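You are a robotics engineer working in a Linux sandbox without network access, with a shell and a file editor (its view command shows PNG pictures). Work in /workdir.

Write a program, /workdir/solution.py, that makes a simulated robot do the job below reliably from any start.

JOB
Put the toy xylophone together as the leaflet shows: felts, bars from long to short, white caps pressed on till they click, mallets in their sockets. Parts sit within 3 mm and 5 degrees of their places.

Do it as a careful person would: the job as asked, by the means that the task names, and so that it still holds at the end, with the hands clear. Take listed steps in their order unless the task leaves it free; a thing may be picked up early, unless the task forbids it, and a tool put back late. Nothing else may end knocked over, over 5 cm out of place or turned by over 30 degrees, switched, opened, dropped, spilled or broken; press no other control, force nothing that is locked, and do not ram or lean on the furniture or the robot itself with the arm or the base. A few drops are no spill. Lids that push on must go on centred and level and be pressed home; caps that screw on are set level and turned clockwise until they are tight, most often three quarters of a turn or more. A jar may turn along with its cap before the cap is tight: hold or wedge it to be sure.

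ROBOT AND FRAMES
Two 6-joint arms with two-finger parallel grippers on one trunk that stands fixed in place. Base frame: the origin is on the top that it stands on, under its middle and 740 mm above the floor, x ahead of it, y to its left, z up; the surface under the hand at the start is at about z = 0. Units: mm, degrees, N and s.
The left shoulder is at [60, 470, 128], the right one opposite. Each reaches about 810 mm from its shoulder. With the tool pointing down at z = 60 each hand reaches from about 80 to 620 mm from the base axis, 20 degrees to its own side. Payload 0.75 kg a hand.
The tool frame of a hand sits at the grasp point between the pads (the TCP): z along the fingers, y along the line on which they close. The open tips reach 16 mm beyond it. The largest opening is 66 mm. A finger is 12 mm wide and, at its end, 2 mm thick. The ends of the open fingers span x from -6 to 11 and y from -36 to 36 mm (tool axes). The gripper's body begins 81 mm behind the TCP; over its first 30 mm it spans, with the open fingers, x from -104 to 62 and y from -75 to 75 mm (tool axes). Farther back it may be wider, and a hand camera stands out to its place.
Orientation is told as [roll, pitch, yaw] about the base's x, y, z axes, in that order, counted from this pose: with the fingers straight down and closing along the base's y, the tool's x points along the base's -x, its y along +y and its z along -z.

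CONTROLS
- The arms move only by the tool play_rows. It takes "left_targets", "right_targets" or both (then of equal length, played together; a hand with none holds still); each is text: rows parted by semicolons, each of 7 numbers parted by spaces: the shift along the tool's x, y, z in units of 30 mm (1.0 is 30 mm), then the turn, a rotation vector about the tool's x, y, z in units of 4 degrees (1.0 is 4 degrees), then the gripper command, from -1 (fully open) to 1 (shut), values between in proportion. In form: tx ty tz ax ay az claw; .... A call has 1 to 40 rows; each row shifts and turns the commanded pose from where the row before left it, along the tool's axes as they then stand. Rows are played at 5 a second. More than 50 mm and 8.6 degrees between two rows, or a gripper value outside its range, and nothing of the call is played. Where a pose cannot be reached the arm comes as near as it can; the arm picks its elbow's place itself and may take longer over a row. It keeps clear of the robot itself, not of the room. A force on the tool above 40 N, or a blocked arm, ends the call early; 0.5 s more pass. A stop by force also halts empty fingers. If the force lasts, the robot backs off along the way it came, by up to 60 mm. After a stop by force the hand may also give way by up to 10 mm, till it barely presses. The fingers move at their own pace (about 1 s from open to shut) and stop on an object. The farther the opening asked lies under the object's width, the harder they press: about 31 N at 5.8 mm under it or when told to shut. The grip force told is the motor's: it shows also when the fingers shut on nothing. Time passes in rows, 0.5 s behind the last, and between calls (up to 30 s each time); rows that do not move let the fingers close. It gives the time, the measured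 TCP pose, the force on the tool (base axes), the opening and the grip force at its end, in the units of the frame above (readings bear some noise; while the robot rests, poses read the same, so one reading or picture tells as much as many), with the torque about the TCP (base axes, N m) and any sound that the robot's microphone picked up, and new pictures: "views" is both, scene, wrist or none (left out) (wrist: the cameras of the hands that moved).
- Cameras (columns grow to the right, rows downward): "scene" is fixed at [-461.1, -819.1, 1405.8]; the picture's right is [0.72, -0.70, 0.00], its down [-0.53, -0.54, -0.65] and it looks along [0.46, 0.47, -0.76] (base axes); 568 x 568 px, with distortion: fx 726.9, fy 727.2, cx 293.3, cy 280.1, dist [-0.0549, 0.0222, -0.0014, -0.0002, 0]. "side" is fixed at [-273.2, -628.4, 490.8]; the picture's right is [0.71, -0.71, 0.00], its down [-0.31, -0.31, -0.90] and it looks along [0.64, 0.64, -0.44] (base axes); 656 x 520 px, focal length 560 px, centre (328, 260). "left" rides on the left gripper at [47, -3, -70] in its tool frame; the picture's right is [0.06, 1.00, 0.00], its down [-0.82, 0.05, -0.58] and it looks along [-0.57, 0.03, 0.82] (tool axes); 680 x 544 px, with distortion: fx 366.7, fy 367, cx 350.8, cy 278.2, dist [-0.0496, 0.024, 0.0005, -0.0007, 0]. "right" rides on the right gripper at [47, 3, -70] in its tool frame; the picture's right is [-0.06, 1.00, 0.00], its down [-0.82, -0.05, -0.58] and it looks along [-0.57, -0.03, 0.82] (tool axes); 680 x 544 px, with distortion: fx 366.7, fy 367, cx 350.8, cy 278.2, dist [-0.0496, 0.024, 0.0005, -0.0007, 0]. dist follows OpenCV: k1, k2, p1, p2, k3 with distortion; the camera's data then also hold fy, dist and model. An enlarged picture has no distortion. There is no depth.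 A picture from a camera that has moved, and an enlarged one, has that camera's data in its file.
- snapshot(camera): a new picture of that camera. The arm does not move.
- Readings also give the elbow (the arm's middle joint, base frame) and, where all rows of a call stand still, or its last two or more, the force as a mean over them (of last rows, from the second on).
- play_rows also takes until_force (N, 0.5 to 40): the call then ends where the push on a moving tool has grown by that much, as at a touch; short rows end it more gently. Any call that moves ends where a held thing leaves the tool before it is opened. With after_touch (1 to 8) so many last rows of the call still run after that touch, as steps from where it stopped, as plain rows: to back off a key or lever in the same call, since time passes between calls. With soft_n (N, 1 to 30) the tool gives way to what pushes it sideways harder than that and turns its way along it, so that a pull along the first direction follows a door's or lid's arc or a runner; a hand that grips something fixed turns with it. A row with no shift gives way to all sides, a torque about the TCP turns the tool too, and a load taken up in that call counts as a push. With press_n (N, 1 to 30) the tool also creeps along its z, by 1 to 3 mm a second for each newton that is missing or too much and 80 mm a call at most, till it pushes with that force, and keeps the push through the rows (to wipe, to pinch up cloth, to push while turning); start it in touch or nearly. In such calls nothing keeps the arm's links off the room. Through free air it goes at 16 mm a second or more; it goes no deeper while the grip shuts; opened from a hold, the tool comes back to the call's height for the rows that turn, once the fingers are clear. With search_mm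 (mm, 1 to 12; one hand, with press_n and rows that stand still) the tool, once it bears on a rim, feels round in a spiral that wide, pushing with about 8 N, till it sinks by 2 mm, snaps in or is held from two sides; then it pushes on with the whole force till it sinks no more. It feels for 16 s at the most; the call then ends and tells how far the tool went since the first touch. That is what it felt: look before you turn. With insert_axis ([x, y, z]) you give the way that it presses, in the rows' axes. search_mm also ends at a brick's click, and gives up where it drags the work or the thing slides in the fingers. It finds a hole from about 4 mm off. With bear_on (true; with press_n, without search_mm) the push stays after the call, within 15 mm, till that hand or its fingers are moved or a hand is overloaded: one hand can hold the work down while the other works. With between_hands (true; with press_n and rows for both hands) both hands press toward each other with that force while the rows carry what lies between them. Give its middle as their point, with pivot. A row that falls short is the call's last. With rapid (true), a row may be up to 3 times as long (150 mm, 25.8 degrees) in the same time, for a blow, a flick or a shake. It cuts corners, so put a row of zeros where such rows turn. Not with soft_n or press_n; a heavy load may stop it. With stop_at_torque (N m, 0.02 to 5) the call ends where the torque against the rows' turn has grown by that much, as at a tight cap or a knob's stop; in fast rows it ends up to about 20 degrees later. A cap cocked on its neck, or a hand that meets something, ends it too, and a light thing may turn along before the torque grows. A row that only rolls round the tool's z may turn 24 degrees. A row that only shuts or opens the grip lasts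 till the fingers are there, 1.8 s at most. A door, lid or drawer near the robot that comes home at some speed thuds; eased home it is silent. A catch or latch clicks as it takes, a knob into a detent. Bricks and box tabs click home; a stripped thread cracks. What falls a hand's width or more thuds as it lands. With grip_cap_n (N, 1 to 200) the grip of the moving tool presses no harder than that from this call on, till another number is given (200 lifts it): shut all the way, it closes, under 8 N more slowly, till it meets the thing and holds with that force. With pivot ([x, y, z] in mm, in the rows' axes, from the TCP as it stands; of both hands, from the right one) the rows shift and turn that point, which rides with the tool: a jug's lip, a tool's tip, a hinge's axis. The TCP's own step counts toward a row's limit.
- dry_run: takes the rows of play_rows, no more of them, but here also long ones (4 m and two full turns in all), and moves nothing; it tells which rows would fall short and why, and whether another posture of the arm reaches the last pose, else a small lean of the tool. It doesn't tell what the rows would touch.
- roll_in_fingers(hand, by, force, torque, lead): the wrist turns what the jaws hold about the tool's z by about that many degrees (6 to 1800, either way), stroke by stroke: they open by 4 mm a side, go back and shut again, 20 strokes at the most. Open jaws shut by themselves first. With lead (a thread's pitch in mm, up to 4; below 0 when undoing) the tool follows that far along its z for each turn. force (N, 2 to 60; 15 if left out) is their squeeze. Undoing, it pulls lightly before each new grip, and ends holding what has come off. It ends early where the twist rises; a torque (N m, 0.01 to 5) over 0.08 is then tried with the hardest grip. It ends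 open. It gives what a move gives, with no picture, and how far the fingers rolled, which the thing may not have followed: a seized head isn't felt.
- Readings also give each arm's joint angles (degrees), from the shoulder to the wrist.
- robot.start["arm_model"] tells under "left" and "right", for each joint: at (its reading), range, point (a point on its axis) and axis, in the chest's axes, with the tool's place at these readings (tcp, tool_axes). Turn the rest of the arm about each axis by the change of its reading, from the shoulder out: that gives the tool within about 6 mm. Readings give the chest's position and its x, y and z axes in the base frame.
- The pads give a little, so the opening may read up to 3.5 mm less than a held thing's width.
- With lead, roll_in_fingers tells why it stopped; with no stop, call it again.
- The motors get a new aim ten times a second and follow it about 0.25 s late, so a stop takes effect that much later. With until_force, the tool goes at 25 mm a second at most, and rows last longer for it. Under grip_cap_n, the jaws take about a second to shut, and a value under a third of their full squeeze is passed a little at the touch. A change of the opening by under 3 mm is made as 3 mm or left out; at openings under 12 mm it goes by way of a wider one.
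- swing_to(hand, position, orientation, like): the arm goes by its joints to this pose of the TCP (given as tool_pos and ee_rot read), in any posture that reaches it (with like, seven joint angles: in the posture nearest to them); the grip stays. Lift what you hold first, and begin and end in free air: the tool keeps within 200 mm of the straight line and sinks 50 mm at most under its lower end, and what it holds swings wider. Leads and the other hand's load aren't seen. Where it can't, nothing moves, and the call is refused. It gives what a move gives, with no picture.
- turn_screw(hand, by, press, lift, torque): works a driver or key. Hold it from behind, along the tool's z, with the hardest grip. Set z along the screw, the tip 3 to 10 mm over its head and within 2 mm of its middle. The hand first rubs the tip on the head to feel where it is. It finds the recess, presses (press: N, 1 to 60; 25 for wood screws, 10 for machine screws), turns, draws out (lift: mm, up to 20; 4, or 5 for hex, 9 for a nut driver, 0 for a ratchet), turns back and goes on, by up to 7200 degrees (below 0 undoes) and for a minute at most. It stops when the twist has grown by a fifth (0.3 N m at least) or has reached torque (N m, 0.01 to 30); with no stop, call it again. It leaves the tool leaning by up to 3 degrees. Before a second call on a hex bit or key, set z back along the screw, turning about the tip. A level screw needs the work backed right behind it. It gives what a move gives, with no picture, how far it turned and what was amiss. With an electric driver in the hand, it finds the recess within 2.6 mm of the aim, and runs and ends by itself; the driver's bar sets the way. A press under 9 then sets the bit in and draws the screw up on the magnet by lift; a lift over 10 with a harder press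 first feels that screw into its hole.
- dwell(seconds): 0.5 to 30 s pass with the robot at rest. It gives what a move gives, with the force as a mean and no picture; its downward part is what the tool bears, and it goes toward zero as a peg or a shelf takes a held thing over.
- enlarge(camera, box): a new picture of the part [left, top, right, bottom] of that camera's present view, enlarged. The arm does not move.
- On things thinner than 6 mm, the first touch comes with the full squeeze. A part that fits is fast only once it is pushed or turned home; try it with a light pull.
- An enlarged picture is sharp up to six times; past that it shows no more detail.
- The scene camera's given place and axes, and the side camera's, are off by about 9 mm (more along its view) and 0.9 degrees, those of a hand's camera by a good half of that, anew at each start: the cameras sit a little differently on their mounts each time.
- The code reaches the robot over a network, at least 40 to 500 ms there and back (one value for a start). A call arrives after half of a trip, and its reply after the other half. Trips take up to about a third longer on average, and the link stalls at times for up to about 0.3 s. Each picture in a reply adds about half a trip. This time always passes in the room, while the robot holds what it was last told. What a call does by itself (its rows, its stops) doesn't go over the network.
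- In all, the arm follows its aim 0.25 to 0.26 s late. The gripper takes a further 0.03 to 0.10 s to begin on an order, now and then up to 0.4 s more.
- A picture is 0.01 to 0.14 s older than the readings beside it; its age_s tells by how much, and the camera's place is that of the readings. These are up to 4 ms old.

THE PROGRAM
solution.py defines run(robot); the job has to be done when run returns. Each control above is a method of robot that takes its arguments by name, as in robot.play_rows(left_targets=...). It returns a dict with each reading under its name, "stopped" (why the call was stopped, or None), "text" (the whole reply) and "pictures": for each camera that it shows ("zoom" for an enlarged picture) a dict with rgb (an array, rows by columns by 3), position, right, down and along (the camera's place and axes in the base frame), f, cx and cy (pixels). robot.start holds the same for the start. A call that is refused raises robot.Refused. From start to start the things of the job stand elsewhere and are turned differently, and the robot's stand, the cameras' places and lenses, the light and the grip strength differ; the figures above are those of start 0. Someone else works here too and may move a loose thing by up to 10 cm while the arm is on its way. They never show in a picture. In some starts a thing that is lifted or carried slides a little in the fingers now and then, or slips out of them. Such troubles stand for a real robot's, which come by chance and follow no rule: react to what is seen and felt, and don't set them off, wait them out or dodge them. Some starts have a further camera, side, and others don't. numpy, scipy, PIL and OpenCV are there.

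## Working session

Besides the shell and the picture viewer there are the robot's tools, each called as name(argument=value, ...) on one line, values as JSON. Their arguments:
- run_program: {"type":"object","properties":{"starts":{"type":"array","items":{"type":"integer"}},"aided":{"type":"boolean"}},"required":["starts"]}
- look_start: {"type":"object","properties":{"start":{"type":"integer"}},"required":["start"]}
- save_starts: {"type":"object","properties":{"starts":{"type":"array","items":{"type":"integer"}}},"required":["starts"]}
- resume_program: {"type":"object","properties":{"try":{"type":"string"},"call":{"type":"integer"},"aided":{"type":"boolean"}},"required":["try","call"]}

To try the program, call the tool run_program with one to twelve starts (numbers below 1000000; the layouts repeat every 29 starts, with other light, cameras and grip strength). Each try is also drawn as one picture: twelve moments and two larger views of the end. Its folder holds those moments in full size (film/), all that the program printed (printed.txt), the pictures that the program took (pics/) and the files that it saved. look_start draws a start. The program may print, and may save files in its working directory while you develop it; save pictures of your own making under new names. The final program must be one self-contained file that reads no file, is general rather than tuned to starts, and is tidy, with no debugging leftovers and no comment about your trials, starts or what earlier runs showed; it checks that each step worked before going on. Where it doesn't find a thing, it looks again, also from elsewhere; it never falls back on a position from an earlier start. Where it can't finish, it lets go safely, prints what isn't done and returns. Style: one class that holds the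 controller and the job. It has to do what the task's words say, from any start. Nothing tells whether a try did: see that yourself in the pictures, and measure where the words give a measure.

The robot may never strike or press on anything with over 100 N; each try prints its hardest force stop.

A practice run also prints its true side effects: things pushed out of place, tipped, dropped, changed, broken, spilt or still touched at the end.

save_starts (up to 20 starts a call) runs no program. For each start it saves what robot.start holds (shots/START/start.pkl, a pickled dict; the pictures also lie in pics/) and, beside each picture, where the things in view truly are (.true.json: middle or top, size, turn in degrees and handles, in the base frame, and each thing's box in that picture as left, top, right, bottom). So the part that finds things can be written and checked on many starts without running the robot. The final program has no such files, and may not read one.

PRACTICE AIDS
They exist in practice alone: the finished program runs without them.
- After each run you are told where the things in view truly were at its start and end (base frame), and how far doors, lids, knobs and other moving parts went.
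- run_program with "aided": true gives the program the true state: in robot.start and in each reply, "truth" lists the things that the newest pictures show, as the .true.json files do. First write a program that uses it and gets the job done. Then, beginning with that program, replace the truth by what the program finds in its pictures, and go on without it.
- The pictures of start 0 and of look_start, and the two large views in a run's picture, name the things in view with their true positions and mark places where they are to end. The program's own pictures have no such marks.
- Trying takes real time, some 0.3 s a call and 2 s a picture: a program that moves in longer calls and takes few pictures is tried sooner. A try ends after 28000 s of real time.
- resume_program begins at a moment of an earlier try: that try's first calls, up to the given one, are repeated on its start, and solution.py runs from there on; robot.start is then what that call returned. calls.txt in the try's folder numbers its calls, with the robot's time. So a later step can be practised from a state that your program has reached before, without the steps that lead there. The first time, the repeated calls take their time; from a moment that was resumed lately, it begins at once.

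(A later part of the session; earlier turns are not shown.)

```bash
cd /workdir && cat src/a_geometry.py src/b_parts.py src/c_arm.py
```

```text
"""Puts the toy xylophone together: felts, bars from long to short, caps, mallets.

The hand cameras survey the table and calibrate both arms on the frame. Every part is then
looked at closely, gripped, measured in the hand against the frame, lowered onto its place
and checked there. Lengths are in mm, angles in radians, poses are 4 x 4 matrices.
"""
import heapq
from functools import lru_cache
from itertools import product, takewhile
from types import SimpleNamespace as Item

import cv2
import numpy as np
from scipy.optimize import least_squares
from scipy.spatial import ConvexHull
from scipy.spatial.transform import Rotation

DEG = np.pi / 180


# ---------------------------------------------------------------- poses

def pose(turn=np.eye(3), place=(0, 0, 0)):
    result = np.eye(4)
    result[:3, :3] = turn
    result[:3, 3] = place
    return result


def rot(x=0.0, y=0.0, z=0.0):
    return cv2.Rodrigues(np.array([x, y, z], float))[0]


def flat(x=0.0, y=0.0, z=0.0, yaw=0.0):
    return pose(rot(z=yaw), (x, y, z))


def inv(at):
    return pose(at[:3, :3].T, -at[:3, :3].T @ at[:3, 3])


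def put(at, points):
    return np.asarray(points, float) @ at[:3, :3].T + at[:3, 3]


def twist(step):
    return pose(rot(*step[:3]), step[3:])


def untwist(at):
    return np.r_[Rotation.from_matrix(at[:3, :3]).as_rotvec(), at[:3, 3]]


def shifted(at, x=0.0, y=0.0, z=0.0):
    return pose(at[:3, :3], at[:3, 3] + (x, y, z))


def heading(at):
    return np.arctan2(at[1, 0], at[0, 0])


def norm(vectors):
    return np.linalg.norm(vectors, axis=-1)


def unit(vectors):
    return vectors / np.maximum(norm(vectors), 1e-12)[..., None]


# ---------------------------------------------------------------- shapes

def solid(points):
    """The faces [normal, offset] of the points' convex hull; inside, all of them give < 0."""
    return np.unique(ConvexHull(points).equations.round(6) + 0.0, axis=0)


def placed(at, faces):
    normals = faces[:, :3] @ at[:3, :3].T
    return np.c_[normals, faces[:, 3] - normals @ at[:3, 3]]


def corners(*ranges):
    return np.array(list(product(*ranges)), float)


def circle(radius, z, centre=(0, 0), count=32):
    angles = np.arange(count) * 2 * np.pi / count
    return np.c_[centre + radius * np.c_[np.cos(angles), np.sin(angles)], np.full(count, z)]


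def rim(points, weight=1.0):
    """A closed line of sharp edges, as a shape."""
    edges = np.c_[points, np.roll(points, -1, 0), np.full(len(points), weight)]
    return Item(edges=edges, rounds=[], solids=[])


def joined(*shapes):
    """A shape has sharp edges [from, to, weight], round bodies and convex solids."""
    return Item(edges=np.concatenate([shape.edges for shape in shapes]),
                rounds=[body for shape in shapes for body in shape.rounds],
                solids=[body for shape in shapes for body in shape.solids])


def moved(at, shape, weight=1.0):
    edges = shape.edges
    return Item(edges=np.c_[put(at, edges[:, :3]), put(at, edges[:, 3:6]), edges[:, 6] * weight],
                rounds=[(put(at, points), own * weight) for points, own in shape.rounds],
                solids=[placed(at, faces) for faces in shape.solids])


def prism(outline, bottom, top, weights=(0.5, 1.0)):
    low, high = (np.c_[outline, np.full(len(outline), z)] for z in (bottom, top))
    shape = joined(rim(low, weights[0]), rim(high, weights[1]))
    shape.solids = [solid(np.r_[low, high])]
    return shape


def block(length, width, height, weights=(0.5, 1.0)):
    outline = np.array([(-1, -1), (1, -1), (1, 1), (-1, 1)]) * (length / 2, width / 2)
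    return prism(outline, -height / 2, height / 2, weights)


def lathe(profile, centre=(0, 0)):
    """A convex body turned about z from its profile of (z, radius)."""
    fine = np.concatenate([circle(radius, z, centre) for z, radius in profile])
    core = [circle(radius, z, centre, 8) for z, radius in (profile[0], profile[-1])]
    return Item(edges=np.zeros((0, 7)), rounds=[(fine, 1.0)], solids=[solid(np.concatenate(core))])


def pierced(length, width, height, holes, radius):
    rims = [rim(circle(radius, height / 2, (x, 0)), 2.0) for x in holes]
    return joined(block(length, width, height), *rims)


def stacked(solids):
    return np.concatenate(solids), np.cumsum([0] + [len(faces) for faces in solids[:-1]])


def gaps(points, solids):
    """How far at least each point is from each solid."""
    faces, firsts = stacked(solids)
    return np.maximum.reduceat(points @ faces[:, :3].T + faces[:, 3], firsts, axis=1)


def hidden(eye, points, solids):
    """Which of the points a solid hides from the eye."""
    if not solids or not len(points):
        return np.zeros(len(points), bool)
    if len(points) > 8000:
        return np.concatenate([hidden(eye, some, solids) for some in np.array_split(points, len(points) // 4000)])
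    faces, firsts = stacked(solids)
    slope = (points - eye) @ faces[:, :3].T
    cut = -(0.15 + faces[:, 3] + faces[:, :3] @ eye) / np.where(abs(slope) < 1e-9, 1e-9, slope)
    enter = np.maximum.reduceat(np.where(slope < 0, cut, 0), firsts, axis=1)
    leave = np.minimum.reduceat(np.where(slope >= 0, cut, 1), firsts, axis=1)
    return (np.maximum(enter, 0) < np.minimum(leave, 1)).any(1)


def doubt(at, about, turns, shifts):
    """Covariance, in the axes of a pose, from turns (degrees) and shifts about another pose."""
    link = inv(at) @ about
    turn, lever = link[:3, :3], np.cross(link[:3, 3], link[:3, :3].T).T
    spread = np.block([[turn, np.zeros((3, 3))], [lever, turn]]) * np.r_[np.ones(3) * turns * DEG,
                                                                        np.ones(3) * shifts]
    return spread @ spread.T


# ---------------------------------------------------------------- the kit

# The frame's x runs from the wide end to the sockets; the caps go on the taller row of pins.
PINS = np.array([[(38 * i - 147, side * (48 - 2.15 * i)) for i in range(8)] for side in (-1, 1)])
PIN_TOPS = (55.0, 49.0)
SOCKETS = ((159, -24), (159, 24))
PLATE_TOP, RAIL_TOP, SOCKET_TOP = 12.3, 29.8, 44.5
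BARS = dict(red=170.0, orange=160.4, yellow=151.4, green=147.1,
            teal=138.9, blue=131.1, purple=123.8, pink=120.2)

# The tool's axes when it points down, and the middle of the finger tips in them.
DOWN = np.diag([-1.0, 1, -1])
TIP = np.array([3.3, 0, 16.5])

# Colours as logarithms against the table top: brightness, red over green, green over blue.
COLOURS = dict(table=(0, 0, 0), wood=(0.3, 0.02, 0.19), white=(0.72, -0.19, -0.19), dark=(-1, -0.22, -0.25),
               felt=(-0.24, -0.55, 0.04), red=(-0.18, 0.82, -0.14), orange=(0.05, 0.43, 0.58),
               yellow=(0.2, -0.03, 1.05), green=(0.06, -0.65, 0.24), teal=(0.06, -1.0, -0.26),
               blue=(0.1, -0.4, -0.75), purple=(0.08, 0.18, -0.85), pink=(0.43, 0.34, -0.52))


def rail(row):
    """The middle of a row of pins, on the table, with x along the row."""
    run = PINS[row, -1] - PINS[row, 0]
    return flat(*PINS[row].mean(0), yaw=np.arctan2(run[1], run[0]))


def frame_shape():
    bends = [circle(10, 0, (x, side * y))[:, :2] for x, y in ((-164, 55.2), (164, 36.4)) for side in (-1, 1)]
    outline = np.concatenate(bends)
    pieces = [prism(outline[ConvexHull(outline).vertices], 0, PLATE_TOP)]
    for row, top in enumerate(PIN_TOPS):
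        beam = block(299.4, 18, RAIL_TOP - PLATE_TOP, (0, 0.6))
        pieces.append(moved(shifted(rail(row), z=(RAIL_TOP + PLATE_TOP) / 2), beam))
        pin = joined(lathe([(RAIL_TOP, 2.5), (top - 3, 2.5), (top, 1.3)]), rim(circle(1.3, top), 3.0))
        pieces += [moved(flat(*place), pin) for place in PINS[row]]
    for place in SOCKETS:
        pieces += [lathe([(PLATE_TOP, 11), (SOCKET_TOP, 11)], place),
                   rim(circle(11, SOCKET_TOP, place), 0.5), rim(circle(5.6, SOCKET_TOP, place), 2.0)]
    return joined(*pieces)


def thing(name, kind, shape, height, patches, **more):
    """Patches [colour, from, to, half width] tell how it looks from above, lying along x."""
    return Item(name=name, kind=kind, shape=shape, height=height, patches=patches,
                at=None, level=9.0, lost=True, clicked=False, pushed=False, done=False, failed=[], missed=[], **more)


def frame():
    return thing("frame", "frame", frame_shape(), 0.0, [("wood", -174, 174, 56)])


def leaflet():
    """It stands on its lower edge, along x, and leans back toward y."""
    sheet = moved(pose(rot(x=60 * DEG), (0, -4, 2)) @ flat(y=148.5), block(420, 297, 0.5))
    return thing("leaflet", "leaflet", sheet, 0.0, [("white", -210, 210, 6)])


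def grasp(along, depth, lean):
    """The tool in a part's axes, closing along y, with the finger tips at [along, 0, depth]."""
    return pose(rot(y=lean * DEG) @ DOWN, (along, 0, depth)) @ pose(place=-TIP)


def dislike(part, hand, grip):
    """What speaks against a grip: it is off the middle, aslant on a cap, or like one that has failed."""
    alike = sum(hand == way.hand and norm(grip[:3, 2] - way.grip[:3, 2]) < 0.2 for way in part.failed)
    aside = put(grip, TIP)[0] / (90 if part.kind == "felt" else 30)
    return aside ** 2 + 3 * (part.kind == "cap") * grip[0, 2] ** 2 + 1.5 * alike


def spine(low, high, radius):
    """Balls [x, y, z, radius] that cover a long part."""
    return np.array([(x, 0, 0, radius) for x in np.linspace(low, high, int((high - low) / 12) + 2)])


# A part has a seat in the frame's axes, meets its pins or socket an entry's height above that,
# looks the same after any of its turns, and can be put down in any of its rests.

def felt(row):
    shape = pierced(292, 16, 5, (np.arange(8) - 3.5) * norm(PINS[0, 1] - PINS[0, 0]), 3.65)
    return thing(f"felt {row + 1}", "felt", shape, 12.5, [("felt", -146, 146, 8)], width=16,
                 seat=shifted(rail(row), z=RAIL_TOP + 2.5), entry=PIN_TOPS[row] - RAIL_TOP, lead=(0, 0, 0),
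                 turns=[flat(), flat(yaw=np.pi)], rests=[flat(z=2.5)], balls=spine(-140, 140, 8),
                 grasps=[grasp(along, -1.2 + abs(lean) / 13, lean) for along in range(-60, 61, 30)
                         for lean in (-35, -25, -12, 0, 12, 25, 35)])


def bar(index):
    colour, length = list(BARS.items())[index]
    return thing(f"{colour} bar", "bar", pierced(length, 24, 10, PINS[:, index, 1], 3.5), 5.0,
                 [(colour, -length / 2, length / 2, 12)], width=24,
                 seat=flat(PINS[0, index, 0], 0, RAIL_TOP + 10, np.pi / 2), entry=PIN_TOPS[0] - RAIL_TOP - 5,
                 lead=(0, 0, 0), turns=[flat(), flat(yaw=np.pi)], rests=[flat(z=5)],
                 balls=spine(8 - length / 2, length / 2 - 8, 12),
                 grasps=[grasp(along, -1.2 + abs(lean) / 16, lean) for along in (-6, -36, 24)
                         for lean in range(-50, 51, 10)])


def cap(index):
    shape = joined(lathe([(-7, 6.87), (5.5, 6.87), (6.55, 6.4), (7, 5.4)]), rim(circle(2.6, -7), 2.0))
    return thing(f"cap {index + 1}", "cap", shape, 7.0, [("white", -7, 7, 7)], width=14,
                 seat=flat(*PINS[0, index], 53), entry=PIN_TOPS[0] - 46, lead=(0, 0, -7),
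                 turns=[flat(yaw=yaw * DEG) for yaw in range(0, 360, 15)],
                 rests=[flat(z=7), pose(rot(y=90 * DEG), (0, 0, 7))], balls=np.array([(0, 0, 0, 10.0)]),
                 grasps=[grasp(0, -0.5, lean) for lean in (*range(-60, 61, 15), -135, 135)])


def mallet(index):
    """It lies along x, with the head toward +x and its origin 57 mm from the shaft's end."""
    shaft = lathe([(-57, 4.3), (-56, 5), (40, 5), (73, 5)])
    head = lathe([(73, 8.5), (77, 11), (91, 11), (95, 8.5)])
    return thing(f"mallet {index + 1}", "mallet", moved(pose(rot(y=90 * DEG)), joined(shaft, head)), 15.0,
                 [("wood", -57, 73, 5), ("red", 73, 95, 11)], width=10,
                 seat=pose(rot(y=-90 * DEG), (*SOCKETS[index], 70)), entry=SOCKET_TOP - 13,
                 lead=(-57, 0, 0), turns=[pose(rot(x=roll * DEG)) for roll in range(0, 360, 15)],
                 rests=[pose(rot(y=-2.6 * DEG), (0, 0, 7.6))], balls=np.r_[spine(-53, 70, 6), [(84, 0, 0, 14)]],
                 grasps=[flat(yaw=np.pi) @ grasp(0, -3.5, -lean) for lean in (12, 20, 28)])


# ---------------------------------------------------------------- arms

HANDS = ("left", "right")
SIDE = dict(left=1, right=-1)
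UPPER_ARM, FOREARM, WRIST = np.array([59.55, 0, 300]), 300.0, 199.8
FLANGE = np.array([[0, 0, 1.0], [0, 1, 0], [-1, 0, 0]])
LOWEST = np.array([-174, -103, 3, -174, -104, -174]) * DEG
HIGHEST = np.array([174, 69, 177, 174, 125, 174]) * DEG
# Sections of a finger: z, from x, to x, from y, to y (y counted from the pad).
FINGER = ((16.5, -2, 8.5, 0, 2), (-25, -18, 17, 3, 17), (-45, -28, 26.5, 5, 25), (-60, -26, 26, 3, 28))


def shoulder(hand):
    return np.array([60.0, 470 * SIDE[hand], 128])


def mirror(hand):
    """Signs between the robot's joint readings and right-handed angles."""
    return np.array([-SIDE[hand], 1, 1, -SIDE[hand], 1, -SIDE[hand]])


def links(hand, q):
    """The tool's pose, the elbow and the wrist at these joint angles."""
    upper = rot(z=q[0]) @ rot(y=q[1])
    lower = upper @ rot(y=q[2] - np.pi / 2)
    elbow = shoulder(hand) + upper @ UPPER_ARM
    wrist = elbow + FOREARM * lower[:, 0]
    last = lower @ rot(x=q[3]) @ rot(y=q[4]) @ rot(x=q[5])
    return pose(last @ FLANGE, wrist + WRIST * last[:, 0]), elbow, wrist


def forward(hand, q):
    return links(hand, q)[0]


def backward(hand, tool):
    """Joint angles for a pose of the tool, with the elbow up; None if it is too far."""
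    x, y, z = tool[:3, 3] - WRIST * tool[:3, 2] - shoulder(hand)
    out, span, upper = np.hypot(x, y), np.sqrt(x * x + y * y + z * z), norm(UPPER_ARM)
    bend = (upper ** 2 + span ** 2 - FOREARM ** 2) / (2 * upper * span)
    if abs(bend) > 1:
        return None
    rise = np.arctan2(z, out) + np.arccos(bend)
    slope = np.arctan2(z - upper * np.sin(rise), out - upper * np.cos(rise))
    waist, lift = np.arctan2(y, x), np.arctan2(UPPER_ARM[2], UPPER_ARM[0]) - rise
    rest = (rot(z=waist) @ rot(y=-slope)).T @ tool[:3, :3] @ FLANGE.T
    return np.array([waist, lift, np.pi / 2 - slope - lift, np.arctan2(rest[1, 0], -rest[2, 0]),
                     np.arccos(np.clip(rest[0, 0], -1, 1)), np.arctan2(rest[0, 1], rest[0, 2])])


def leeway(q):
    """How many degrees a posture keeps from the nearest joint limit."""
    return -1.0 if q is None else min((q - LOWEST).min(), (HIGHEST - q).min()) / DEG


def finger_corners(opening, side, grow=0.0):
    return np.concatenate([corners((x0 - grow, x1 + grow), side * (opening / 2 + np.array([y0 - grow, y1 + grow])),
                                   (z + grow,)) for z, x0, x1, y0, y1 in FINGER])


@lru_cache
def hand_balls(opening):
    """Balls [x, y, z, radius] that cover the hand, in the tool's axes."""
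    sections, balls = np.array(FINGER)[::-1], []
    for z in (16.5, 11, 4, -4, -14, -25, -36, -47, -60):
        x0, x1, y0, y1 = (np.interp(z, sections[:, 0], column) for column in sections[:, 1:].T)
        balls += [(x, side * (opening / 2 + y), z, min(2, (16.5 - z) / 12))
                  for x in (x0, (x0 + x1) / 2, x1) for y in (y0, y1) for side in (-1, 1)]
    balls += [(x, y, -84, 15) for x in (-16, 13) for y in np.linspace(-64, 64, 7)]
    balls += [(0, 0, -125, 50), (0, 0, -160, 50), (52, 0, -80, 19), (-85, 15, -113, 36), (-85, -15, -113, 36)]
    return np.array(balls)


def arm_balls(hand, q, carried):
    """Balls that cover the arm, and those that it carries, in the base frame."""
    tool, elbow, wrist = links(hand, q)
    corner = shoulder(hand) + rot(z=q[0]) @ rot(y=q[1]) @ (0, 0, UPPER_ARM[2])
    arm = np.r_[np.linspace(wrist, elbow, 7), np.linspace(corner, (corner + shoulder(hand)) / 2, 3)]
    return np.r_[put(tool, carried[:, :3]), arm], np.r_[carried[:, 3], np.full(len(arm), 48.0)]


def clearance(hand, q, carried, solids):
    points, radii = arm_balls(hand, q, carried)
    return (gaps(points, solids) - radii[:, None]).min(0)


def shortest_way(nodes, roomy):
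    """The shortest chain of postures from the first to the second along which all are roomy."""
    queue, reached = [(0.0, 0.0, [0, 0])], set()
    while queue:
        _, length, way = heapq.heappop(queue)
        first, last = nodes[way[-2]], nodes[way[-1]]
        steps = int(norm((last - first) * (600, 600, 450, 250, 250, 150)) / 14) + 2
        if way[-1] in reached or not all(map(roomy, np.linspace(first, last, steps))):
            continue
        if way[-1] == 1:
            return [nodes[index] for index in way[2:]]
        reached.add(way[-1])
        for index in set(range(len(nodes))) - reached:
            further = length + norm(nodes[index] - last) + 0.1
            heapq.heappush(queue, (further + norm(nodes[1] - nodes[index]), further, way + [index]))
    return None


def trailing(hand, q, change):
    """How far the command must lead each joint to bring it to q by this change."""
    reach = norm(forward(hand, q)[:2, 3] - shoulder(hand)[:2])
    rising = np.array([0.15, -0.1 - max(0, reach - 480) / 250, 0.05, 0.15, 0.2, 0.2])
    falling = np.array([-0.15, -0.004 * reach, -0.75, -0.15, -0.3, -0.2])
    return (falling + (rising - falling) * np.clip(0.5 + change / (0.2 * DEG), 0, 1)) * DEG


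def column(place, *sections):
    return solid(np.concatenate([circle(radius, height, place, 12) for radius, height in sections]))


def own_body():
    """Those parts of the robot that stand still."""
    pole = solid(np.r_[circle(34, 60, (0, 0), 8), circle(34, 700, (-220, 0), 8)])
    return [column((0, 0), (56, 0), (56, 100)), pole] + [column(shoulder(hand)[:2], (62, 0), (62, 165)) for hand in HANDS]


def bounds():
    """The table top, and the room round the shoulders that the robot keeps its hands out of."""
    skirts = [column(shoulder(hand)[:2], (106, 0), (110, 35), (116, 72), (62, 140)) for hand in HANDS]
    return [np.array([[0, 0, 1.0, 0]])] + skirts
```

```bash
cd /workdir && cat src/d_vision.py
```

```text
# ---------------------------------------------------------------- vision

CELL = 2.0
# Rounds of an edge fit: how far to search (pixels), and the ever tighter tolerances.
WIDE = ((30, (16, 11)), (16, (8, 5)), (8, (3, 2)), (4, (1.2, 0.8)))
NEAR = WIDE[1:]


def project(view, points):
    """Pixels of points that are given in the camera's axes."""
    x, y = (points[:, :2] / np.maximum(points[:, 2:], 1e-3)).T
    k1, k2, p1, p2 = view.dist[:4]
    square = np.minimum(x * x + y * y, 3)
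    scale = 1 + k1 * square + k2 * square ** 2
    bent = np.c_[x * scale + 2 * p1 * x * y + p2 * (square + 2 * x * x),
                 y * scale + 2 * p2 * x * y + p1 * (square + 2 * y * y)]
    return bent * view.focal + view.centre


def in_sight(view, points):
    """Which points (in the camera's axes) lie in the picture and not behind a finger."""
    pixels = np.clip(project(view, points), 0, np.array(view.free.shape[::-1]) - 1).astype(int)
    return (points[:, 2] > 20) & view.free[pixels[:, 1], pixels[:, 0]]


def free_pixels(view, mount):
    free = np.zeros(view.soft.shape[:2], np.uint8)
    free[4:-4, 4:-4] = 1
    for side in (-1, 1):
        outline = project(view, put(inv(mount), finger_corners(view.opening, side, 0.7)))
        cv2.fillConvexPoly(free, cv2.convexHull(outline.astype(np.int32)), 0)
    return free > 0


def tones(colours):
    red, green, blue = np.log(np.float32(colours) + 8).T
    return np.c_[(red + green + blue) / 3, red - green, green - blue]


def tones_at(view, points):
    """The tones, against the table's, of points that are given in the camera's axes."""
    columns, rows = project(view, points).round().astype(int).T
    return tones(view.soft[rows, columns]) - view.table


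def table_tone(view, usual):
    """The table's tone in this picture; the exposure changes from one picture to the next."""
    tone = tones(view.soft[view.free][::7])
    tone = tone[(norm(tone[:, 1:] - usual[1:]) < 0.1) & (abs(tone[:, 0] - usual[0]) < 0.6)]
    return np.median(tone, 0) if len(tone) > 500 else usual


def outline_points(view, shape, at, others):
    """Points on the shape's visible edges and silhouettes: places, directions, weights."""
    to_camera = inv(view.eye) @ at
    lines = [shape.edges]
    for points, weight in shape.rounds:
        points = points[put(to_camera, points)[:, 2] > 20]
        if len(points) > 2:
            local = put(to_camera, points)
            ring = cv2.convexHull(np.float32(local[:, :2] / local[:, 2:]), returnPoints=False)[:, 0]
            lines.append(rim(points[ring], weight).edges)
    lines = np.concatenate(lines)
    begin, run = lines[:, :3], lines[:, 3:6] - lines[:, :3]
    depth = np.maximum(put(to_camera, begin + run / 2)[:, 2], 80)
    marks = np.r_[0, np.cumsum(norm(run) * view.focal[0] / depth * lines[:, 6])]
    where = np.interp(np.arange(1, marks[-1], min(4, max(1.5, marks[-1] / 600))), marks, np.arange(len(marks)))
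    index = np.minimum(where.astype(int), len(lines) - 1)
    points, along = begin[index] + run[index] * (where - index)[:, None], unit(run[index])
    keep = np.flatnonzero(in_sight(view, put(to_camera, points)))
    solids = shape.solids + [placed(inv(at), faces) for faces in others]
    keep = keep[~hidden(inv(to_camera)[:3, 3], points[keep], solids)]
    return points[keep], along[keep]


def edges_near(view, pixels, across, reach):
    """Offsets and strengths of the best edges on a line across each pixel."""
    steps = np.arange(-reach - 1, reach + 1.01, 0.5)
    line = pixels[:, None] + steps[:, None] * across[:, None]
    aside = (across[:, ::-1] * (-1, 1))[:, None]
    left, middle, right = (cv2.remap(view.lab, np.float32(line + side * aside), None, cv2.INTER_LINEAR,
                                     borderMode=cv2.BORDER_REPLICATE) / np.float32(64) for side in (-1, 0, 1))
    mean = (left + middle + right) / 3
    slope = norm(mean[:, 2:] - mean[:, :-2])
    before, here, after = slope[:, :-2], slope[:, 1:-1], slope[:, 2:]
    peaks = np.where((here >= before) & (here > after) & (here > 0.75 * norm(left - right)[:, 2:-2]), here, 0)
    fine = np.clip(0.25 * (before - after) / np.minimum(before - 2 * here + after, -1e-6), -0.5, 0.5)
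    best = np.argsort(-peaks, 1)[:, :3 if reach < 10 else 5]
    strength = np.take_along_axis(peaks, best, 1)
    return (steps[2:-2][best] + np.take_along_axis(fine, best, 1),
            strength ** 2 / (strength ** 2 + 9) * (strength > 0.8))


def fit(view, shape, guess, spread, others=(), rounds=NEAR):
    """Moves a shape from its guessed pose onto the edges in a picture.

    Gives the pose, its covariance, the share of the outline that matched and how much of it did.
    """
    at, prior = guess, np.linalg.inv(spread)
    for reach, tolerances in rounds:
        points, along = outline_points(view, shape, at, others)
        if len(points) < 12:
            return Item(at=guess, spread=spread, share=0.0, count=0)
        to_camera = inv(view.eye) @ at
        pixels = project(view, put(to_camera, points))
        across = unit(project(view, put(to_camera, points + 0.1 * along)) - pixels)[:, ::-1] * (-1, 1)
        offsets, strengths = edges_near(view, pixels, across, reach)
        for tolerance in np.repeat(tolerances, 2):
            to_camera = inv(view.eye) @ at
            local = put(to_camera, points)
            misses = offsets - ((project(view, local) - pixels) * across).sum(1)[:, None]
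            weights = strengths * np.exp(-0.5 * (misses / tolerance) ** 2)
            weights /= weights.sum(1, keepdims=True) + 0.15
            pull = np.c_[across, -(across * local[:, :2]).sum(1) / local[:, 2]] * view.focal[0] / local[:, 2:]
            pull = pull @ to_camera[:3, :3]
            slopes = np.c_[np.cross(points, pull), pull] / tolerance / 2.5
            known = slopes.T @ (slopes * weights.sum(1)[:, None]) + prior
            push = slopes.T @ (weights * misses).sum(1) / tolerance / 2.5 - prior @ untwist(inv(guess) @ at)
            at = at @ twist(np.linalg.solve(known, push))
    return Item(at=at, eye=view.eye, spread=np.linalg.inv(known), share=weights.sum() / len(points), count=weights.sum())


def chart(views, low, high, solids=(), level=9.0):
    """The table from above, each cell from the nearest view: its colours, and where it is bare."""
    xs, ys = np.meshgrid(np.arange(low[0], high[0], CELL), np.arange(low[1], high[1], CELL))
    cells = np.c_[xs.ravel(), ys.ravel(), np.full(xs.size, level)]
    nearest, tone = np.full(xs.size, 900.0), np.zeros((xs.size, 3), np.float32)
    for view in views:
        local = put(inv(view.eye), cells)
        better = np.flatnonzero((norm(local) < nearest) & in_sight(view, local))
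        better = better[~hidden(view.eye[:3, 3], cells[better], list(solids))]
        nearest[better], tone[better] = norm(local[better]), tones_at(view, local[better])
    seen, smooth = nearest < 900, cv2.blur(tone.reshape(xs.shape + (3,)), (3, 3))
    bare = (norm(smooth[..., 1:]) < 0.085) & (abs(smooth[..., 0]) < 0.7) & seen.reshape(xs.shape)
    shade, weight = (cv2.GaussianBlur(np.float32(layer), (0, 0), 10) for layer in (smooth[..., 0] * bare, bare))
    tone[:, 0] -= (shade / (weight + 0.03)).ravel()
    likes = {colour: np.float32(np.where(seen, like, 0.2)).reshape(xs.shape) for colour, like in likeness(tone).items()}
    return Item(low=np.array(low), likes=likes, bare=bare, tone=tone.reshape(xs.shape+(3,)), seen=seen.reshape(xs.shape))


def likeness(tone):
    """How much each tone looks like each colour; a sheen pales a colour toward white."""
    white = np.float32(COLOURS["white"][1:])
    hues, odds = tone[:, 1:] - white, {}
    for colour, (brightness, *hue) in COLOURS.items():
        hue = np.float32(hue) - white
        depth = np.clip(hues @ hue / (hue @ hue + 1e-6), *((0.65, 1.3) if norm(hue) > 0.45 else (0.95, 1.05)))
        apart = norm(hues - depth[:, None] * hue) / (0.05 + 0.07 * norm(hue))
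        odds[colour] = np.exp(-0.5 * (apart ** 2 + ((tone[:, 0] - brightness) / 0.25) ** 2))
    total = sum(odds.values()) + 0.004
    return {colour: own / total for colour, own in odds.items()}


def matches(plan, part, count, least=0.2):
    """The poses at which the part's colours best fit a chart, with their scores."""
    half = int(max(max(abs(low), abs(high), wide) for _, low, high, wide in part.patches) / CELL * 1.1) + 7
    xs, ys = np.meshgrid(*[np.arange(-half, half + 1) * CELL] * 2)
    likes = [plan.likes[patch[0]] for patch in part.patches]
    yaws = np.arange(0, 360 if len(likes) > 1 or part.kind == "frame" else 180, 180 if part.kind == "cap" else 3) * DEG
    best, turns = np.full(likes[0].shape, -1, np.float32), np.zeros(likes[0].shape)
    for yaw in yaws:
        x, y = xs * np.cos(yaw) + ys * np.sin(yaw), ys * np.cos(yaw) - xs * np.sin(yaw)
        score = 1
        for like, (_, low, high, wide) in zip(likes, part.patches):
            out = np.maximum(np.maximum(low - x, x - high), abs(y) - wide)
            inner, ring = out <= 0, (out > 3) & (out <= 11)
            kernel = np.float32(inner / inner.sum() - ring / ring.sum())
            score = np.minimum(score, cv2.filter2D(like, -1, kernel, borderType=cv2.BORDER_REPLICATE))
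        if part.kind == "cap":
            around = cv2.filter2D(plan.likes["table"], -1, np.float32(ring / ring.sum()))
            score = np.minimum(score, np.minimum(1.3 * around, cv2.erode(likes[0], np.ones((2, 2)))))
        turns[score > best] = yaw
        best = np.maximum(best, score)
    found = []
    while len(found) < count and best.max() > least:
        row, column = np.unravel_index(best.argmax(), best.shape)
        at = flat(*(plan.low + CELL * np.array([column, row])), part.height, turns[row, column])
        found.append(Item(at=at, score=best.max()))
        low, high = min(patch[1] for patch in part.patches), max(patch[2] for patch in part.patches)
        claim = put(at, corners((1.6 * low - 8, 1.6 * high + 8), (-18, 18), (0,)))[:, :2]
        cv2.fillConvexPoly(best, cv2.convexHull(np.int32((claim - plan.low) / CELL)), -1)
    return found


def coloured(view, part, at):
    """How well the part's colours show where it is said to be, from 0 to 1."""
    shares = []
    for colour, low, high, wide in part.patches:
        spots = corners(np.linspace(low + 4, high - 4, 15), (-0.6 * wide, 0.6 * wide), (min(wide / 3, 2.5),))
        local = put(inv(view.eye) @ at, spots)
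        local = local[in_sight(view, local)]
        if len(local) > 5:
            shares.append(likeness(tones_at(view, local))[colour].mean())
    return min(shares, default=0.0)


def pinned(view, part, guess, spread, others=(), rounds=WIDE):
    """The best fit from a guess; a frame is also tried the other way round and a pin further."""
    found = fit(view, part.shape, guess, spread, others, rounds)
    if part.kind == "frame" and rounds is WIDE:
        turned = fit(view, part.shape, guess @ flat(yaw=np.pi), spread, others, rounds)
        found = turned if turned.share > found.share + 0.03 else found
        slid = max((fit(view, part.shape, found.at @ flat(step), spread, others) for step in (-38, 38)),
                   key=lambda item: item.share)
        found = slid if slid.share > found.share + 0.03 else found
    return found


def best_views(views, part, at, others):
    """The three views that show most of a part's outline at this pose."""
    return sorted(views, key=lambda view: -len(outline_points(view, part.shape, at, others)[0]))[:3]


def true_caps(views, part, found, others):
    """Scores white spots by how well they have a cap's outline; gives them with the best first."""
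    for match in found:
        spread = doubt(match.at, match.at, 1, (5, 5, 1))
        shares = [fit(view, part.shape, match.at, spread, others).share for view in best_views(views, part, match.at, others)]
        match.score *= np.mean(sorted(shares)[-2:])
    return sorted(found, key=lambda match: -match.score)


def postures(part, at):
    """The ways in which a part that shows at this pose may be lying."""
    if part.kind == "cap":
        tipped = [at @ flat(yaw=yaw * DEG) @ pose(rot(y=90 * DEG)) for yaw in range(0, 360, 30)]
        return [at, at @ pose(rot(y=np.pi))] + tipped
    if part.kind == "frame":
        return [at]
    return [at, shifted(at, z=-8), shifted(at, z=8)] + [at @ pose(rot(y=slope * DEG)) for slope in (-12, 12)]


def agreed(views, part, guess, others):
    """Fits a part in one view after the other; gives how well they all agree, and its pose."""
    upright = flat(*guess[:3, 3])
    spread = doubt(guess, upright, *(((0.5, 0.5, 5), (10, 10, 2)) if part.kind == "frame" else
                                     ((3, 3, 12), (7, 7, 4)) if part.kind == "cap" else ((9, 9, 5), (9, 9, 7))))
    at, rounds, fits = guess, WIDE, []
    for view in views:
        found = pinned(view, part, at, spread, others, rounds)
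        if found.count > 0:
            at, rounds, spread = found.at, NEAR, found.spread + doubt(found.at, upright, 0.4, 1.5)
            fits.append(found)
    if not fits or min(found.share for found in fits) < LOCKED - 0.1:
        return 0.0, None
    if part.kind != "frame" and max(coloured(view, part, at) for view in views) < 0.3:
        return 0.0, None
    return sum((found.share - LOCKED) * found.count for found in fits), at


def calibrated(sights, start):
    """Joint offsets and camera mounts of both arms, and the frame's place, from views of the frame."""
    scale = np.r_[np.tile(np.r_[np.array([1.5, 0.6, 0.6, 3, 3, 3, 0.5, 0.5, 0.5]) * DEG, 5, 5, 5], 2), 50, 50, 0.3]
    whiten = [np.linalg.inv(np.linalg.cholesky(found.spread + doubt(found.at, found.eye, 0.12, 0.6)))
              for _, found in sights]
    seen = [inv(found.at) @ found.eye for _, found in sights]

    def unpack(values):
        values = values * scale
        errors = {hand: values[12 * i:12 * i + 12] for i, hand in enumerate(HANDS)}
        return errors, start @ flat(values[24], values[25], 0, values[26])

    def misses(values):
        errors, place = unpack(values)
        return [weight @ untwist(eye @ inv(true_eye(view, errors[view.hand])) @ place)
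                for (view, _), eye, weight in zip(sights, seen, whiten)]

    best = least_squares(lambda values: np.concatenate(misses(values) + [values]), np.zeros(27))
    best = least_squares(lambda values: np.concatenate([miss / np.sqrt(1 + norm(miss) / 4) for miss in misses(values)]
                                                       + [values]), best.x)
    return (*unpack(best.x), norm(np.array(misses(best.x))))


def true_eye(view, errors):
    return forward(view.hand, view.q + errors[:6]) @ view.mount @ twist(errors[6:])
```

```bash
cd /workdir && cat src/e_job.py
```

```text
# ---------------------------------------------------------------- the job

LOCKED = 0.6            # the share of an outline that must match in a picture
LOOK_BACK, HOVER, GAPE = 95.0, 30.0, 12.0
AREA = ((-80, -540), (780, 780))


class Assembler:
    """Drives both arms and builds the xylophone. A step that goes wrong raises RuntimeError."""

    def __init__(self, robot):
        self.robot, self.reading = robot, robot.start
        self.errors = {hand: np.zeros(12) for hand in HANDS}
        self.aim = {hand: self.joints(hand) for hand in HANDS}
        self.claw = {hand: -1.0 for hand in HANDS}
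        self.usual_tone = {}
        self.frame, self.leaflet = frame(), leaflet()
        self.parts = ([felt(i) for i in range(2)] + [bar(i) for i in range(8)]
                      + [cap(i) for i in range(8)] + [mallet(i) for i in range(2)])
        self.screens, self.room, self.open_table = own_body(), bounds() + own_body(), None
        self.working, self.way, self.held, self.clicked = HANDS[0], None, None, False

    # ------------------------------------------------------------ readings and motion

    def act(self, control, **arguments):
        try:
            self.reading = getattr(self.robot, control)(**arguments)
        except self.robot.Refused as refusal:
            raise RuntimeError(f"refused: {refusal}") from None
        self.clicked |= any(sound in str(self.reading.get("heard")) for sound in ("snap", "click"))
        if self.reading["stopped"]:
            self.aim = {hand: self.joints(hand) for hand in HANDS}
            raise RuntimeError(f"stopped: {self.reading['stopped']}")

    def joints(self, hand):
        turn = Rotation.from_euler("xyz", self.reading[hand + "_ee_rot"], degrees=True).as_matrix()
        q = backward(hand, pose(turn @ DOWN, self.reading[hand + "_tool_pos"]))
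        return np.delete(self.reading[hand + "_joint angles"], 2) * mirror(hand) * DEG if q is None else q

    def tool(self, hand):
        """Where the tool truly is."""
        return forward(hand, self.joints(hand) + self.errors[hand][:6])

    def opening(self, hand):
        return self.reading[hand + "_grip_width"]

    def posture(self, hand, tool):
        q = backward(hand, tool)
        if q is None:
            raise RuntimeError("out of reach")
        return q

    def swing(self, hand, q):
        """Commands the joints, as they read, to q."""
        q = np.clip(q, LOWEST, HIGHEST)
        tool = forward(hand, q)
        angles = Rotation.from_matrix(tool[:3, :3] @ DOWN).as_euler("xyz", degrees=True)
        self.aim[hand] = q
        self.act("swing_to", hand=hand, position=tool[:3, 3].tolist(), orientation=angles.tolist(),
                 like=np.insert(q * mirror(hand) / DEG, 2, 0).tolist())

    def reach(self, hand, q):
        """Brings the joints truly to q, allowing for their offsets and friction."""
        q = q - self.errors[hand][:6]
        self.swing(hand, q + trailing(hand, q, q - self.joints(hand)))

    def move(self, hand, tool):
        self.reach(hand, self.posture(hand, tool))

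    def travel(self, hand, tool):
        """Goes to a pose of the tool by a way that is free."""
        here = self.joints(hand) + self.errors[hand][:6]
        for goal in self.route(hand, here, self.posture(hand, tool)):
            pieces = int(abs((goal - here) / (30, 30, 30, 50, 40, 100)).max() / DEG) + 1
            for q in np.linspace(here, goal, pieces + 1)[1:]:
                self.reach(hand, q)
            here = goal

    def rise(self, hand, height):
        """Goes straight up from where the tool is, as far as it can."""
        start = self.tool(hand)
        for step in np.linspace(0, height, int(height / 45) + 2)[1:]:
            q = backward(hand, shifted(start, z=step))
            if leeway(q) > 2:
                self.reach(hand, q)

    def glide(self, hand, goal, lead, entry=0.0, give=4.5):
        """Lowers the tool in short steps, keeping its lead point on the line down to the goal.

        Below the height entry it stops at a click, or where it trails the command by give more
        than in free air; it then takes the push off. Gives the height at which it ended.
        """
        q = self.posture(hand, goal)
        lag = trailing(hand, q, q - self.posture(hand, shifted(goal, z=8))) - self.errors[hand][:6]
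        target = put(goal, lead)
        level = height = put(self.tool(hand), lead)[2] - target[2]
        bias, easy, turn, slack, self.clicked = np.zeros(2), np.zeros(2), np.eye(3), 0.0, False

        def command(aside, up):
            aim = pose(turn @ goal[:3, :3], target + (*aside, up)) @ inv(pose(place=lead))
            self.swing(hand, self.posture(hand, aim) + lag)
            return self.tool(hand)

        while height > 0.4:
            level -= min(max(height, 1), np.clip(min(abs(height - entry), height + 3) / 2.5, 2, 6))
            tool = command(bias, level)
            miss = put(tool, lead) - target
            height = miss[2]
            held_up, free = height - level - slack, height > entry + 1.5
            if held_up > (12 if free else give) or self.clicked or norm(self.reading[hand + "_force"]) > 33:
                command(easy, height - slack)
                break
            if free and (held_up < 2.5 or height > entry + 12):
                slack = height - level
                turn = rot(*0.5 * Rotation.from_matrix(goal[:3, :3] @ tool[:3, :3].T).as_rotvec()) @ turn
            bias = bias - (0.5 if height > entry - 2 else 0.3) * miss[:2]
            easy = bias if held_up < 2 else easy
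        return height

    def grip(self, hand, opening):
        self.claw[hand] = 1 - opening / 33
        self.act("play_rows", **{hand + "_targets": ";".join([f"0 0 0 0 0 0 {self.claw[hand]:.3f}"] * 3)})

    def park(self):
        self.travel(self.working, pose(DOWN, (280, 440 * SIDE[self.working], 300)))

    def engage(self, hand):
        """Gives the work to one hand; the other one waits at its side of the table."""
        if self.working != hand:
            self.park()
        self.working = hand

    # ------------------------------------------------------------ seeing

    def look(self, hand):
        picture = self.robot.snapshot(camera=hand)["pictures"][hand]
        rgb, q = np.asarray(picture["rgb"]), self.joints(hand)
        axes = Rotation.from_matrix(np.array([picture["right"], picture["down"], picture["along"]]).T)
        lab = cv2.cvtColor(np.float32(rgb) / 255, cv2.COLOR_RGB2Lab)
        view = Item(hand=hand, q=q, opening=self.opening(hand),
                    mount=inv(forward(hand, q)) @ pose(axes.as_matrix(), picture["position"]),
                    focal=np.array([picture["f"], picture.get("fy", picture["f"])]),
                    centre=np.array([picture["cx"], picture["cy"]]) - 0.5, dist=picture.get("dist", [0] * 5),
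                    soft=cv2.GaussianBlur(rgb, (0, 0), 0.8), lab=np.int16(cv2.GaussianBlur(lab, (0, 0), 0.7) * 64))
        return self.settle(view)

    def settle(self, view):
        """Brings a view up to date with what is known of its camera."""
        errors = self.errors[view.hand]
        view.eye, view.free = true_eye(view, errors), free_pixels(view, view.mount @ twist(errors[6:]))
        if view.hand in self.usual_tone:
            view.table = table_tone(view, self.usual_tone[view.hand])
        return view

    def pan(self, hand, place):
        """Pictures all round from one place above the table."""
        views = []
        for yaw in range(-100, 201, 50):
            self.travel(hand, pose(rot(z=-SIDE[hand] * yaw * DEG) @ DOWN, place))
            views.append(self.look(hand))
        return views

    def tour(self, hand, at, length, distance, count):
        """Pictures of one place from several sides."""
        views = []
        for tool in self.viewpoints(hand, at, length, distance, count):
            self.engage(hand)
            self.travel(hand, tool)
            views.append(self.look(hand))
        return views

    def survey(self):
        """Looks over the whole table, calibrates the arms and finds everything."""
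        views = []
        for hand in HANDS:
            self.travel(hand, pose(DOWN, (290, 300 * SIDE[hand], 330)))
        for hand in HANDS:
            own = self.pan(hand, (290, 300 * SIDE[hand], 330))
            self.usual_tone[hand] = np.median([tones(view.soft[:150:3, ::3].reshape(-1, 3)) for view in own], (0, 1))
            views += [self.settle(view) for view in own]
        sights = self.first_sights(views)
        self.map_room(views)
        self.working, close = HANDS[1], []
        for hand in HANDS:
            for view in self.tour(hand, self.frame.at, 110, 160, 7):
                found = self.spot(view, self.frame, doubt(self.frame.at, view.eye, 1.0, 6))
                sights += [(view, found)] * bool(found)
                close.append(view)
            self.calibrate(sights, views + close)
            views += self.tour(hand, flat(600, 390 * SIDE[hand]), 30, 230, 3)
        self.frame.lost = False
        self.find_parts(views + close, self.map_room(views))

    def first_sights(self, views):
        """Finds the frame in the pictures of the uncalibrated cameras, and calibrates on them."""
        for rough in matches(chart(views, *AREA), self.frame, 3, 0.1):
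            middle, sights = rough.at[:2, 3], []
            for view in views:
                if in_sight(view, put(inv(view.eye) @ flat(*middle), circle(80, 10))).mean() > 0.35:
                    for match in matches(chart([view], middle - 260, middle + 260), self.frame, 1, 0.1):
                        found = pinned(view, self.frame, match.at, doubt(match.at, match.at, 3, 12))
                        sights += [(view, found)] * int(found.share > LOCKED + 0.03)
            if sights:
                self.calibrate(sights, views)
                return sights
        raise RuntimeError("the frame is not in sight")

    def calibrate(self, sights, views):
        """Fits both arms to the sights of the frame, leaving out those that disagree."""
        while True:
            last = sights[-1][1].at
            self.errors, self.frame.at, misfits = calibrated(sights, flat(*last[:2, 3], 0, heading(last)))
            if misfits.max() < 8 or len(sights) < 3:
                break
            del sights[misfits.argmax()]
        for view in views:
            self.settle(view)

    def map_room(self, views):
        """Finds the leaflet and the ends of the table; gives the chart of what lies between."""
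        plan, sheet, found = chart(views, *AREA), self.leaflet, []
        for match in matches(plan, sheet, 3):
            guess = match.at if match.at[:2, 1] @ match.at[:2, 3] > 0 else match.at @ flat(yaw=np.pi)
            for view in best_views(views, sheet, guess, []):
                seen = fit(view, sheet.shape, guess, doubt(guess, guess, (0.7, 0.7, 4), (20, 12, 3)), [], WIDE)
                found.append((seen.share ** 2 * seen.count * match.score, seen.at))
        self.screens = own_body()
        if found:
            sheet.at = max(found, key=lambda item: item[0])[1]
            ends = (-216, 216)
            self.screens.append(solid(put(sheet.at, np.r_[corners(ends, (-9, 190), (0,)), corners(ends, (143, 160), (264,))])))
        plan = chart(views, *AREA, self.screens)
        table = cv2.morphologyEx(np.uint8(plan.bare), cv2.MORPH_OPEN, np.ones((15, 15)))
        ahead, left = (plan.low[axis] + CELL * np.flatnonzero(table.sum(axis) * CELL > 200).max() for axis in (0, 1))
        walls = np.array([[[-1, 0, 0, ahead]], [[0, -1, 0, left - 10]], [[0, 0.7, 0.7, 0.7 * 500]]])
        self.room = bounds() + self.screens + list(walls)
        return plan

    def find_parts(self, views, plan):
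        """Gives each part its pose; like parts go to the seats that lie in the same order."""
        for part in self.parts:
            for match in matches(plan, part, 1, 0.35) if part.kind == "bar" else ():
                part.at, part.lost = match.at, False
        for kind, axis in (("felt", 0), ("mallet", 0), ("cap", 1)):
            alike = [part for part in self.parts if part.kind == kind]
            found = matches(plan, alike[0], len(alike), 0.3)
            if kind == "cap":
                found = true_caps(views, alike[0], matches(plan, alike[0], 20), self.screens + self.solids())[:len(alike)]
            for part, match in zip(sorted(alike, key=lambda part: self.seat(part)[axis, 3]),
                                   sorted(found, key=lambda match: match.at[axis, 3])):
                part.at, part.lost = match.at, match.score < 0.45 and kind == "cap"
        table = cv2.medianBlur(np.uint8(plan.bare), 7)

        def paint(part, at, border, bare):
            _, low, high, wide = part.patches[0]
            patch = put(at, corners((low - border, high + border), (-wide - border, wide + border), (0,)))[:, :2]
            cv2.fillConvexPoly(table, cv2.convexHull(np.int32((patch - plan.low) / CELL)), bare)

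        for part in self.parts:
            if not part.lost and part.kind in ("bar", "cap"):
                paint(part, part.at, 16, 1)
        for part in self.parts:
            if part.kind == "bar":
                paint(part, self.seat(part), 12, 0)
        self.open_table = cv2.distanceTransform(table, cv2.DIST_L2, 3) * CELL

    def seat(self, part):
        return self.frame.at @ part.seat

    def built(self, weight):
        """The frame with all that sits on it; the weight is that of these parts' edges."""
        seated = [part for part in self.parts if part.done]
        shape = joined(self.frame.shape, *(moved(part.seat, part.shape, weight) for part in seated))
        bars = [(part.patches[0][0], part.seat[0, 3] - 12, part.seat[0, 3] + 12, part.patches[0][2])
                for part in seated if part.kind == "bar"]
        whole = thing("frame", "frame", shape, 0.0, bars[::3] or self.frame.patches)
        whole.at, whole.level = self.frame.at, 45.0 if bars else 9.0
        return whole

    def solids(self, *without):
        """The solids of the frame with what sits on it, and of the loose parts."""
        things = [part for part in self.parts if not part.lost and not part.done]
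        return [placed(item.at, faces) for item in things + [self.built(0)]
                if item.at is not None and item.name not in [other.name for other in without]
                for faces in item.shape.solids]

    def spot(self, view, part, spread, others=()):
        """The part in this picture, at its known pose or else close by; None if it is not there."""
        others = self.solids(part) + list(others)
        guesses, searched = [(part.at, spread, NEAR), (part.at, spread, WIDE)], False
        while guesses:
            guess, spread, rounds = guesses.pop(0)
            found = pinned(view, part, guess, spread, others, rounds)
            if found.share > LOCKED and found.count > 25 and (part.kind == "frame" or coloured(view, part, found.at) > 0.3):
                return found
            if not guesses and not searched:
                middle, searched = part.at[:2, 3], True
                plan = chart([view], middle - 300, middle + 300, self.screens, part.level)
                guesses = [(match.at, doubt(match.at, match.at, (1, 1, 4), (8, 8, 3)), WIDE)
                           for match in matches(plan, part, 6)
                           if norm(match.at[:2, 3] - middle) < 130 and self.unclaimed(part, match.at)]
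        return None

    def unclaimed(self, part, at):
        """Whether no like part is known to be at this pose, nor has the part twice been missed there."""
        places = [self.seat(other) if other.done else other.at for other in self.parts
                  if other is not part and other.patches == part.patches and (other.done or not other.lost)]
        return (all(norm(put(place, part.balls[:, :3])[:, :2] - at[:2, 3]).min() > 14 for place in places)
                and sum(norm(place[:2, 3] - at[:2, 3]) < 14 for place in part.missed) < 2)

    def search(self, part):
        """Looks for a lost part from all sides around its last place, then ever farther from there."""
        hands = [hand for hand in HANDS if not self.held or self.held.hand != hand]
        last = (self.frame.at if part.at is None else part.at)[:2, 3]
        regions = sorted(np.array(list(product((130, 380, 620), (-380, -130, 130, 420)))), key=lambda xy: norm(xy - last))
        for index, middle in enumerate([last] + regions):
            for hand in sorted(hands, key=lambda one: -SIDE[one] * middle[1]):
                views = self.tour(hand, flat(*middle), 30, 230, 3 if index else 4)
                if views and self.pick_out(part, views, middle):
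                    return
                if views and index:
                    break
        raise RuntimeError(f"the {part.name} is nowhere to be seen")

    def pick_out(self, part, views, middle):
        """Finds a part in these views, however it has come to lie; tells whether it did."""
        sought = self.built(0.5) if part is self.frame else part
        others, best = self.screens + self.solids(part), (0.0, None)
        places = [[part.at if part is self.frame else self.seat(part)]]
        for level in (sought.level,) if part is self.frame else (9.0, 45.0):
            plan = chart(views, middle - 300, middle + 300, self.screens, level)
            found = matches(plan, sought, 20 if part.kind == "cap" else 3)
            if part.kind == "cap":
                found = true_caps(views, part, [match for match in found if self.unclaimed(part, match.at)], others)
            places += [postures(sought, shifted(match.at, z=0 if part is self.frame else level - 9))
                       for match in found if self.unclaimed(part, match.at)][:3]
        for guesses in places:
            near = best_views(views, sought, guesses[0], others)
            for guess in guesses:
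                score, at = agreed(near, sought, guess, others)
                if at is not None and part is not self.frame and self.seated(part, at):
                    score *= 10
                best = max(best, (score, at), key=lambda one: one[0])
        if best[1] is not None:
            part.at, part.lost = best[1], False
        return best[1] is not None
```

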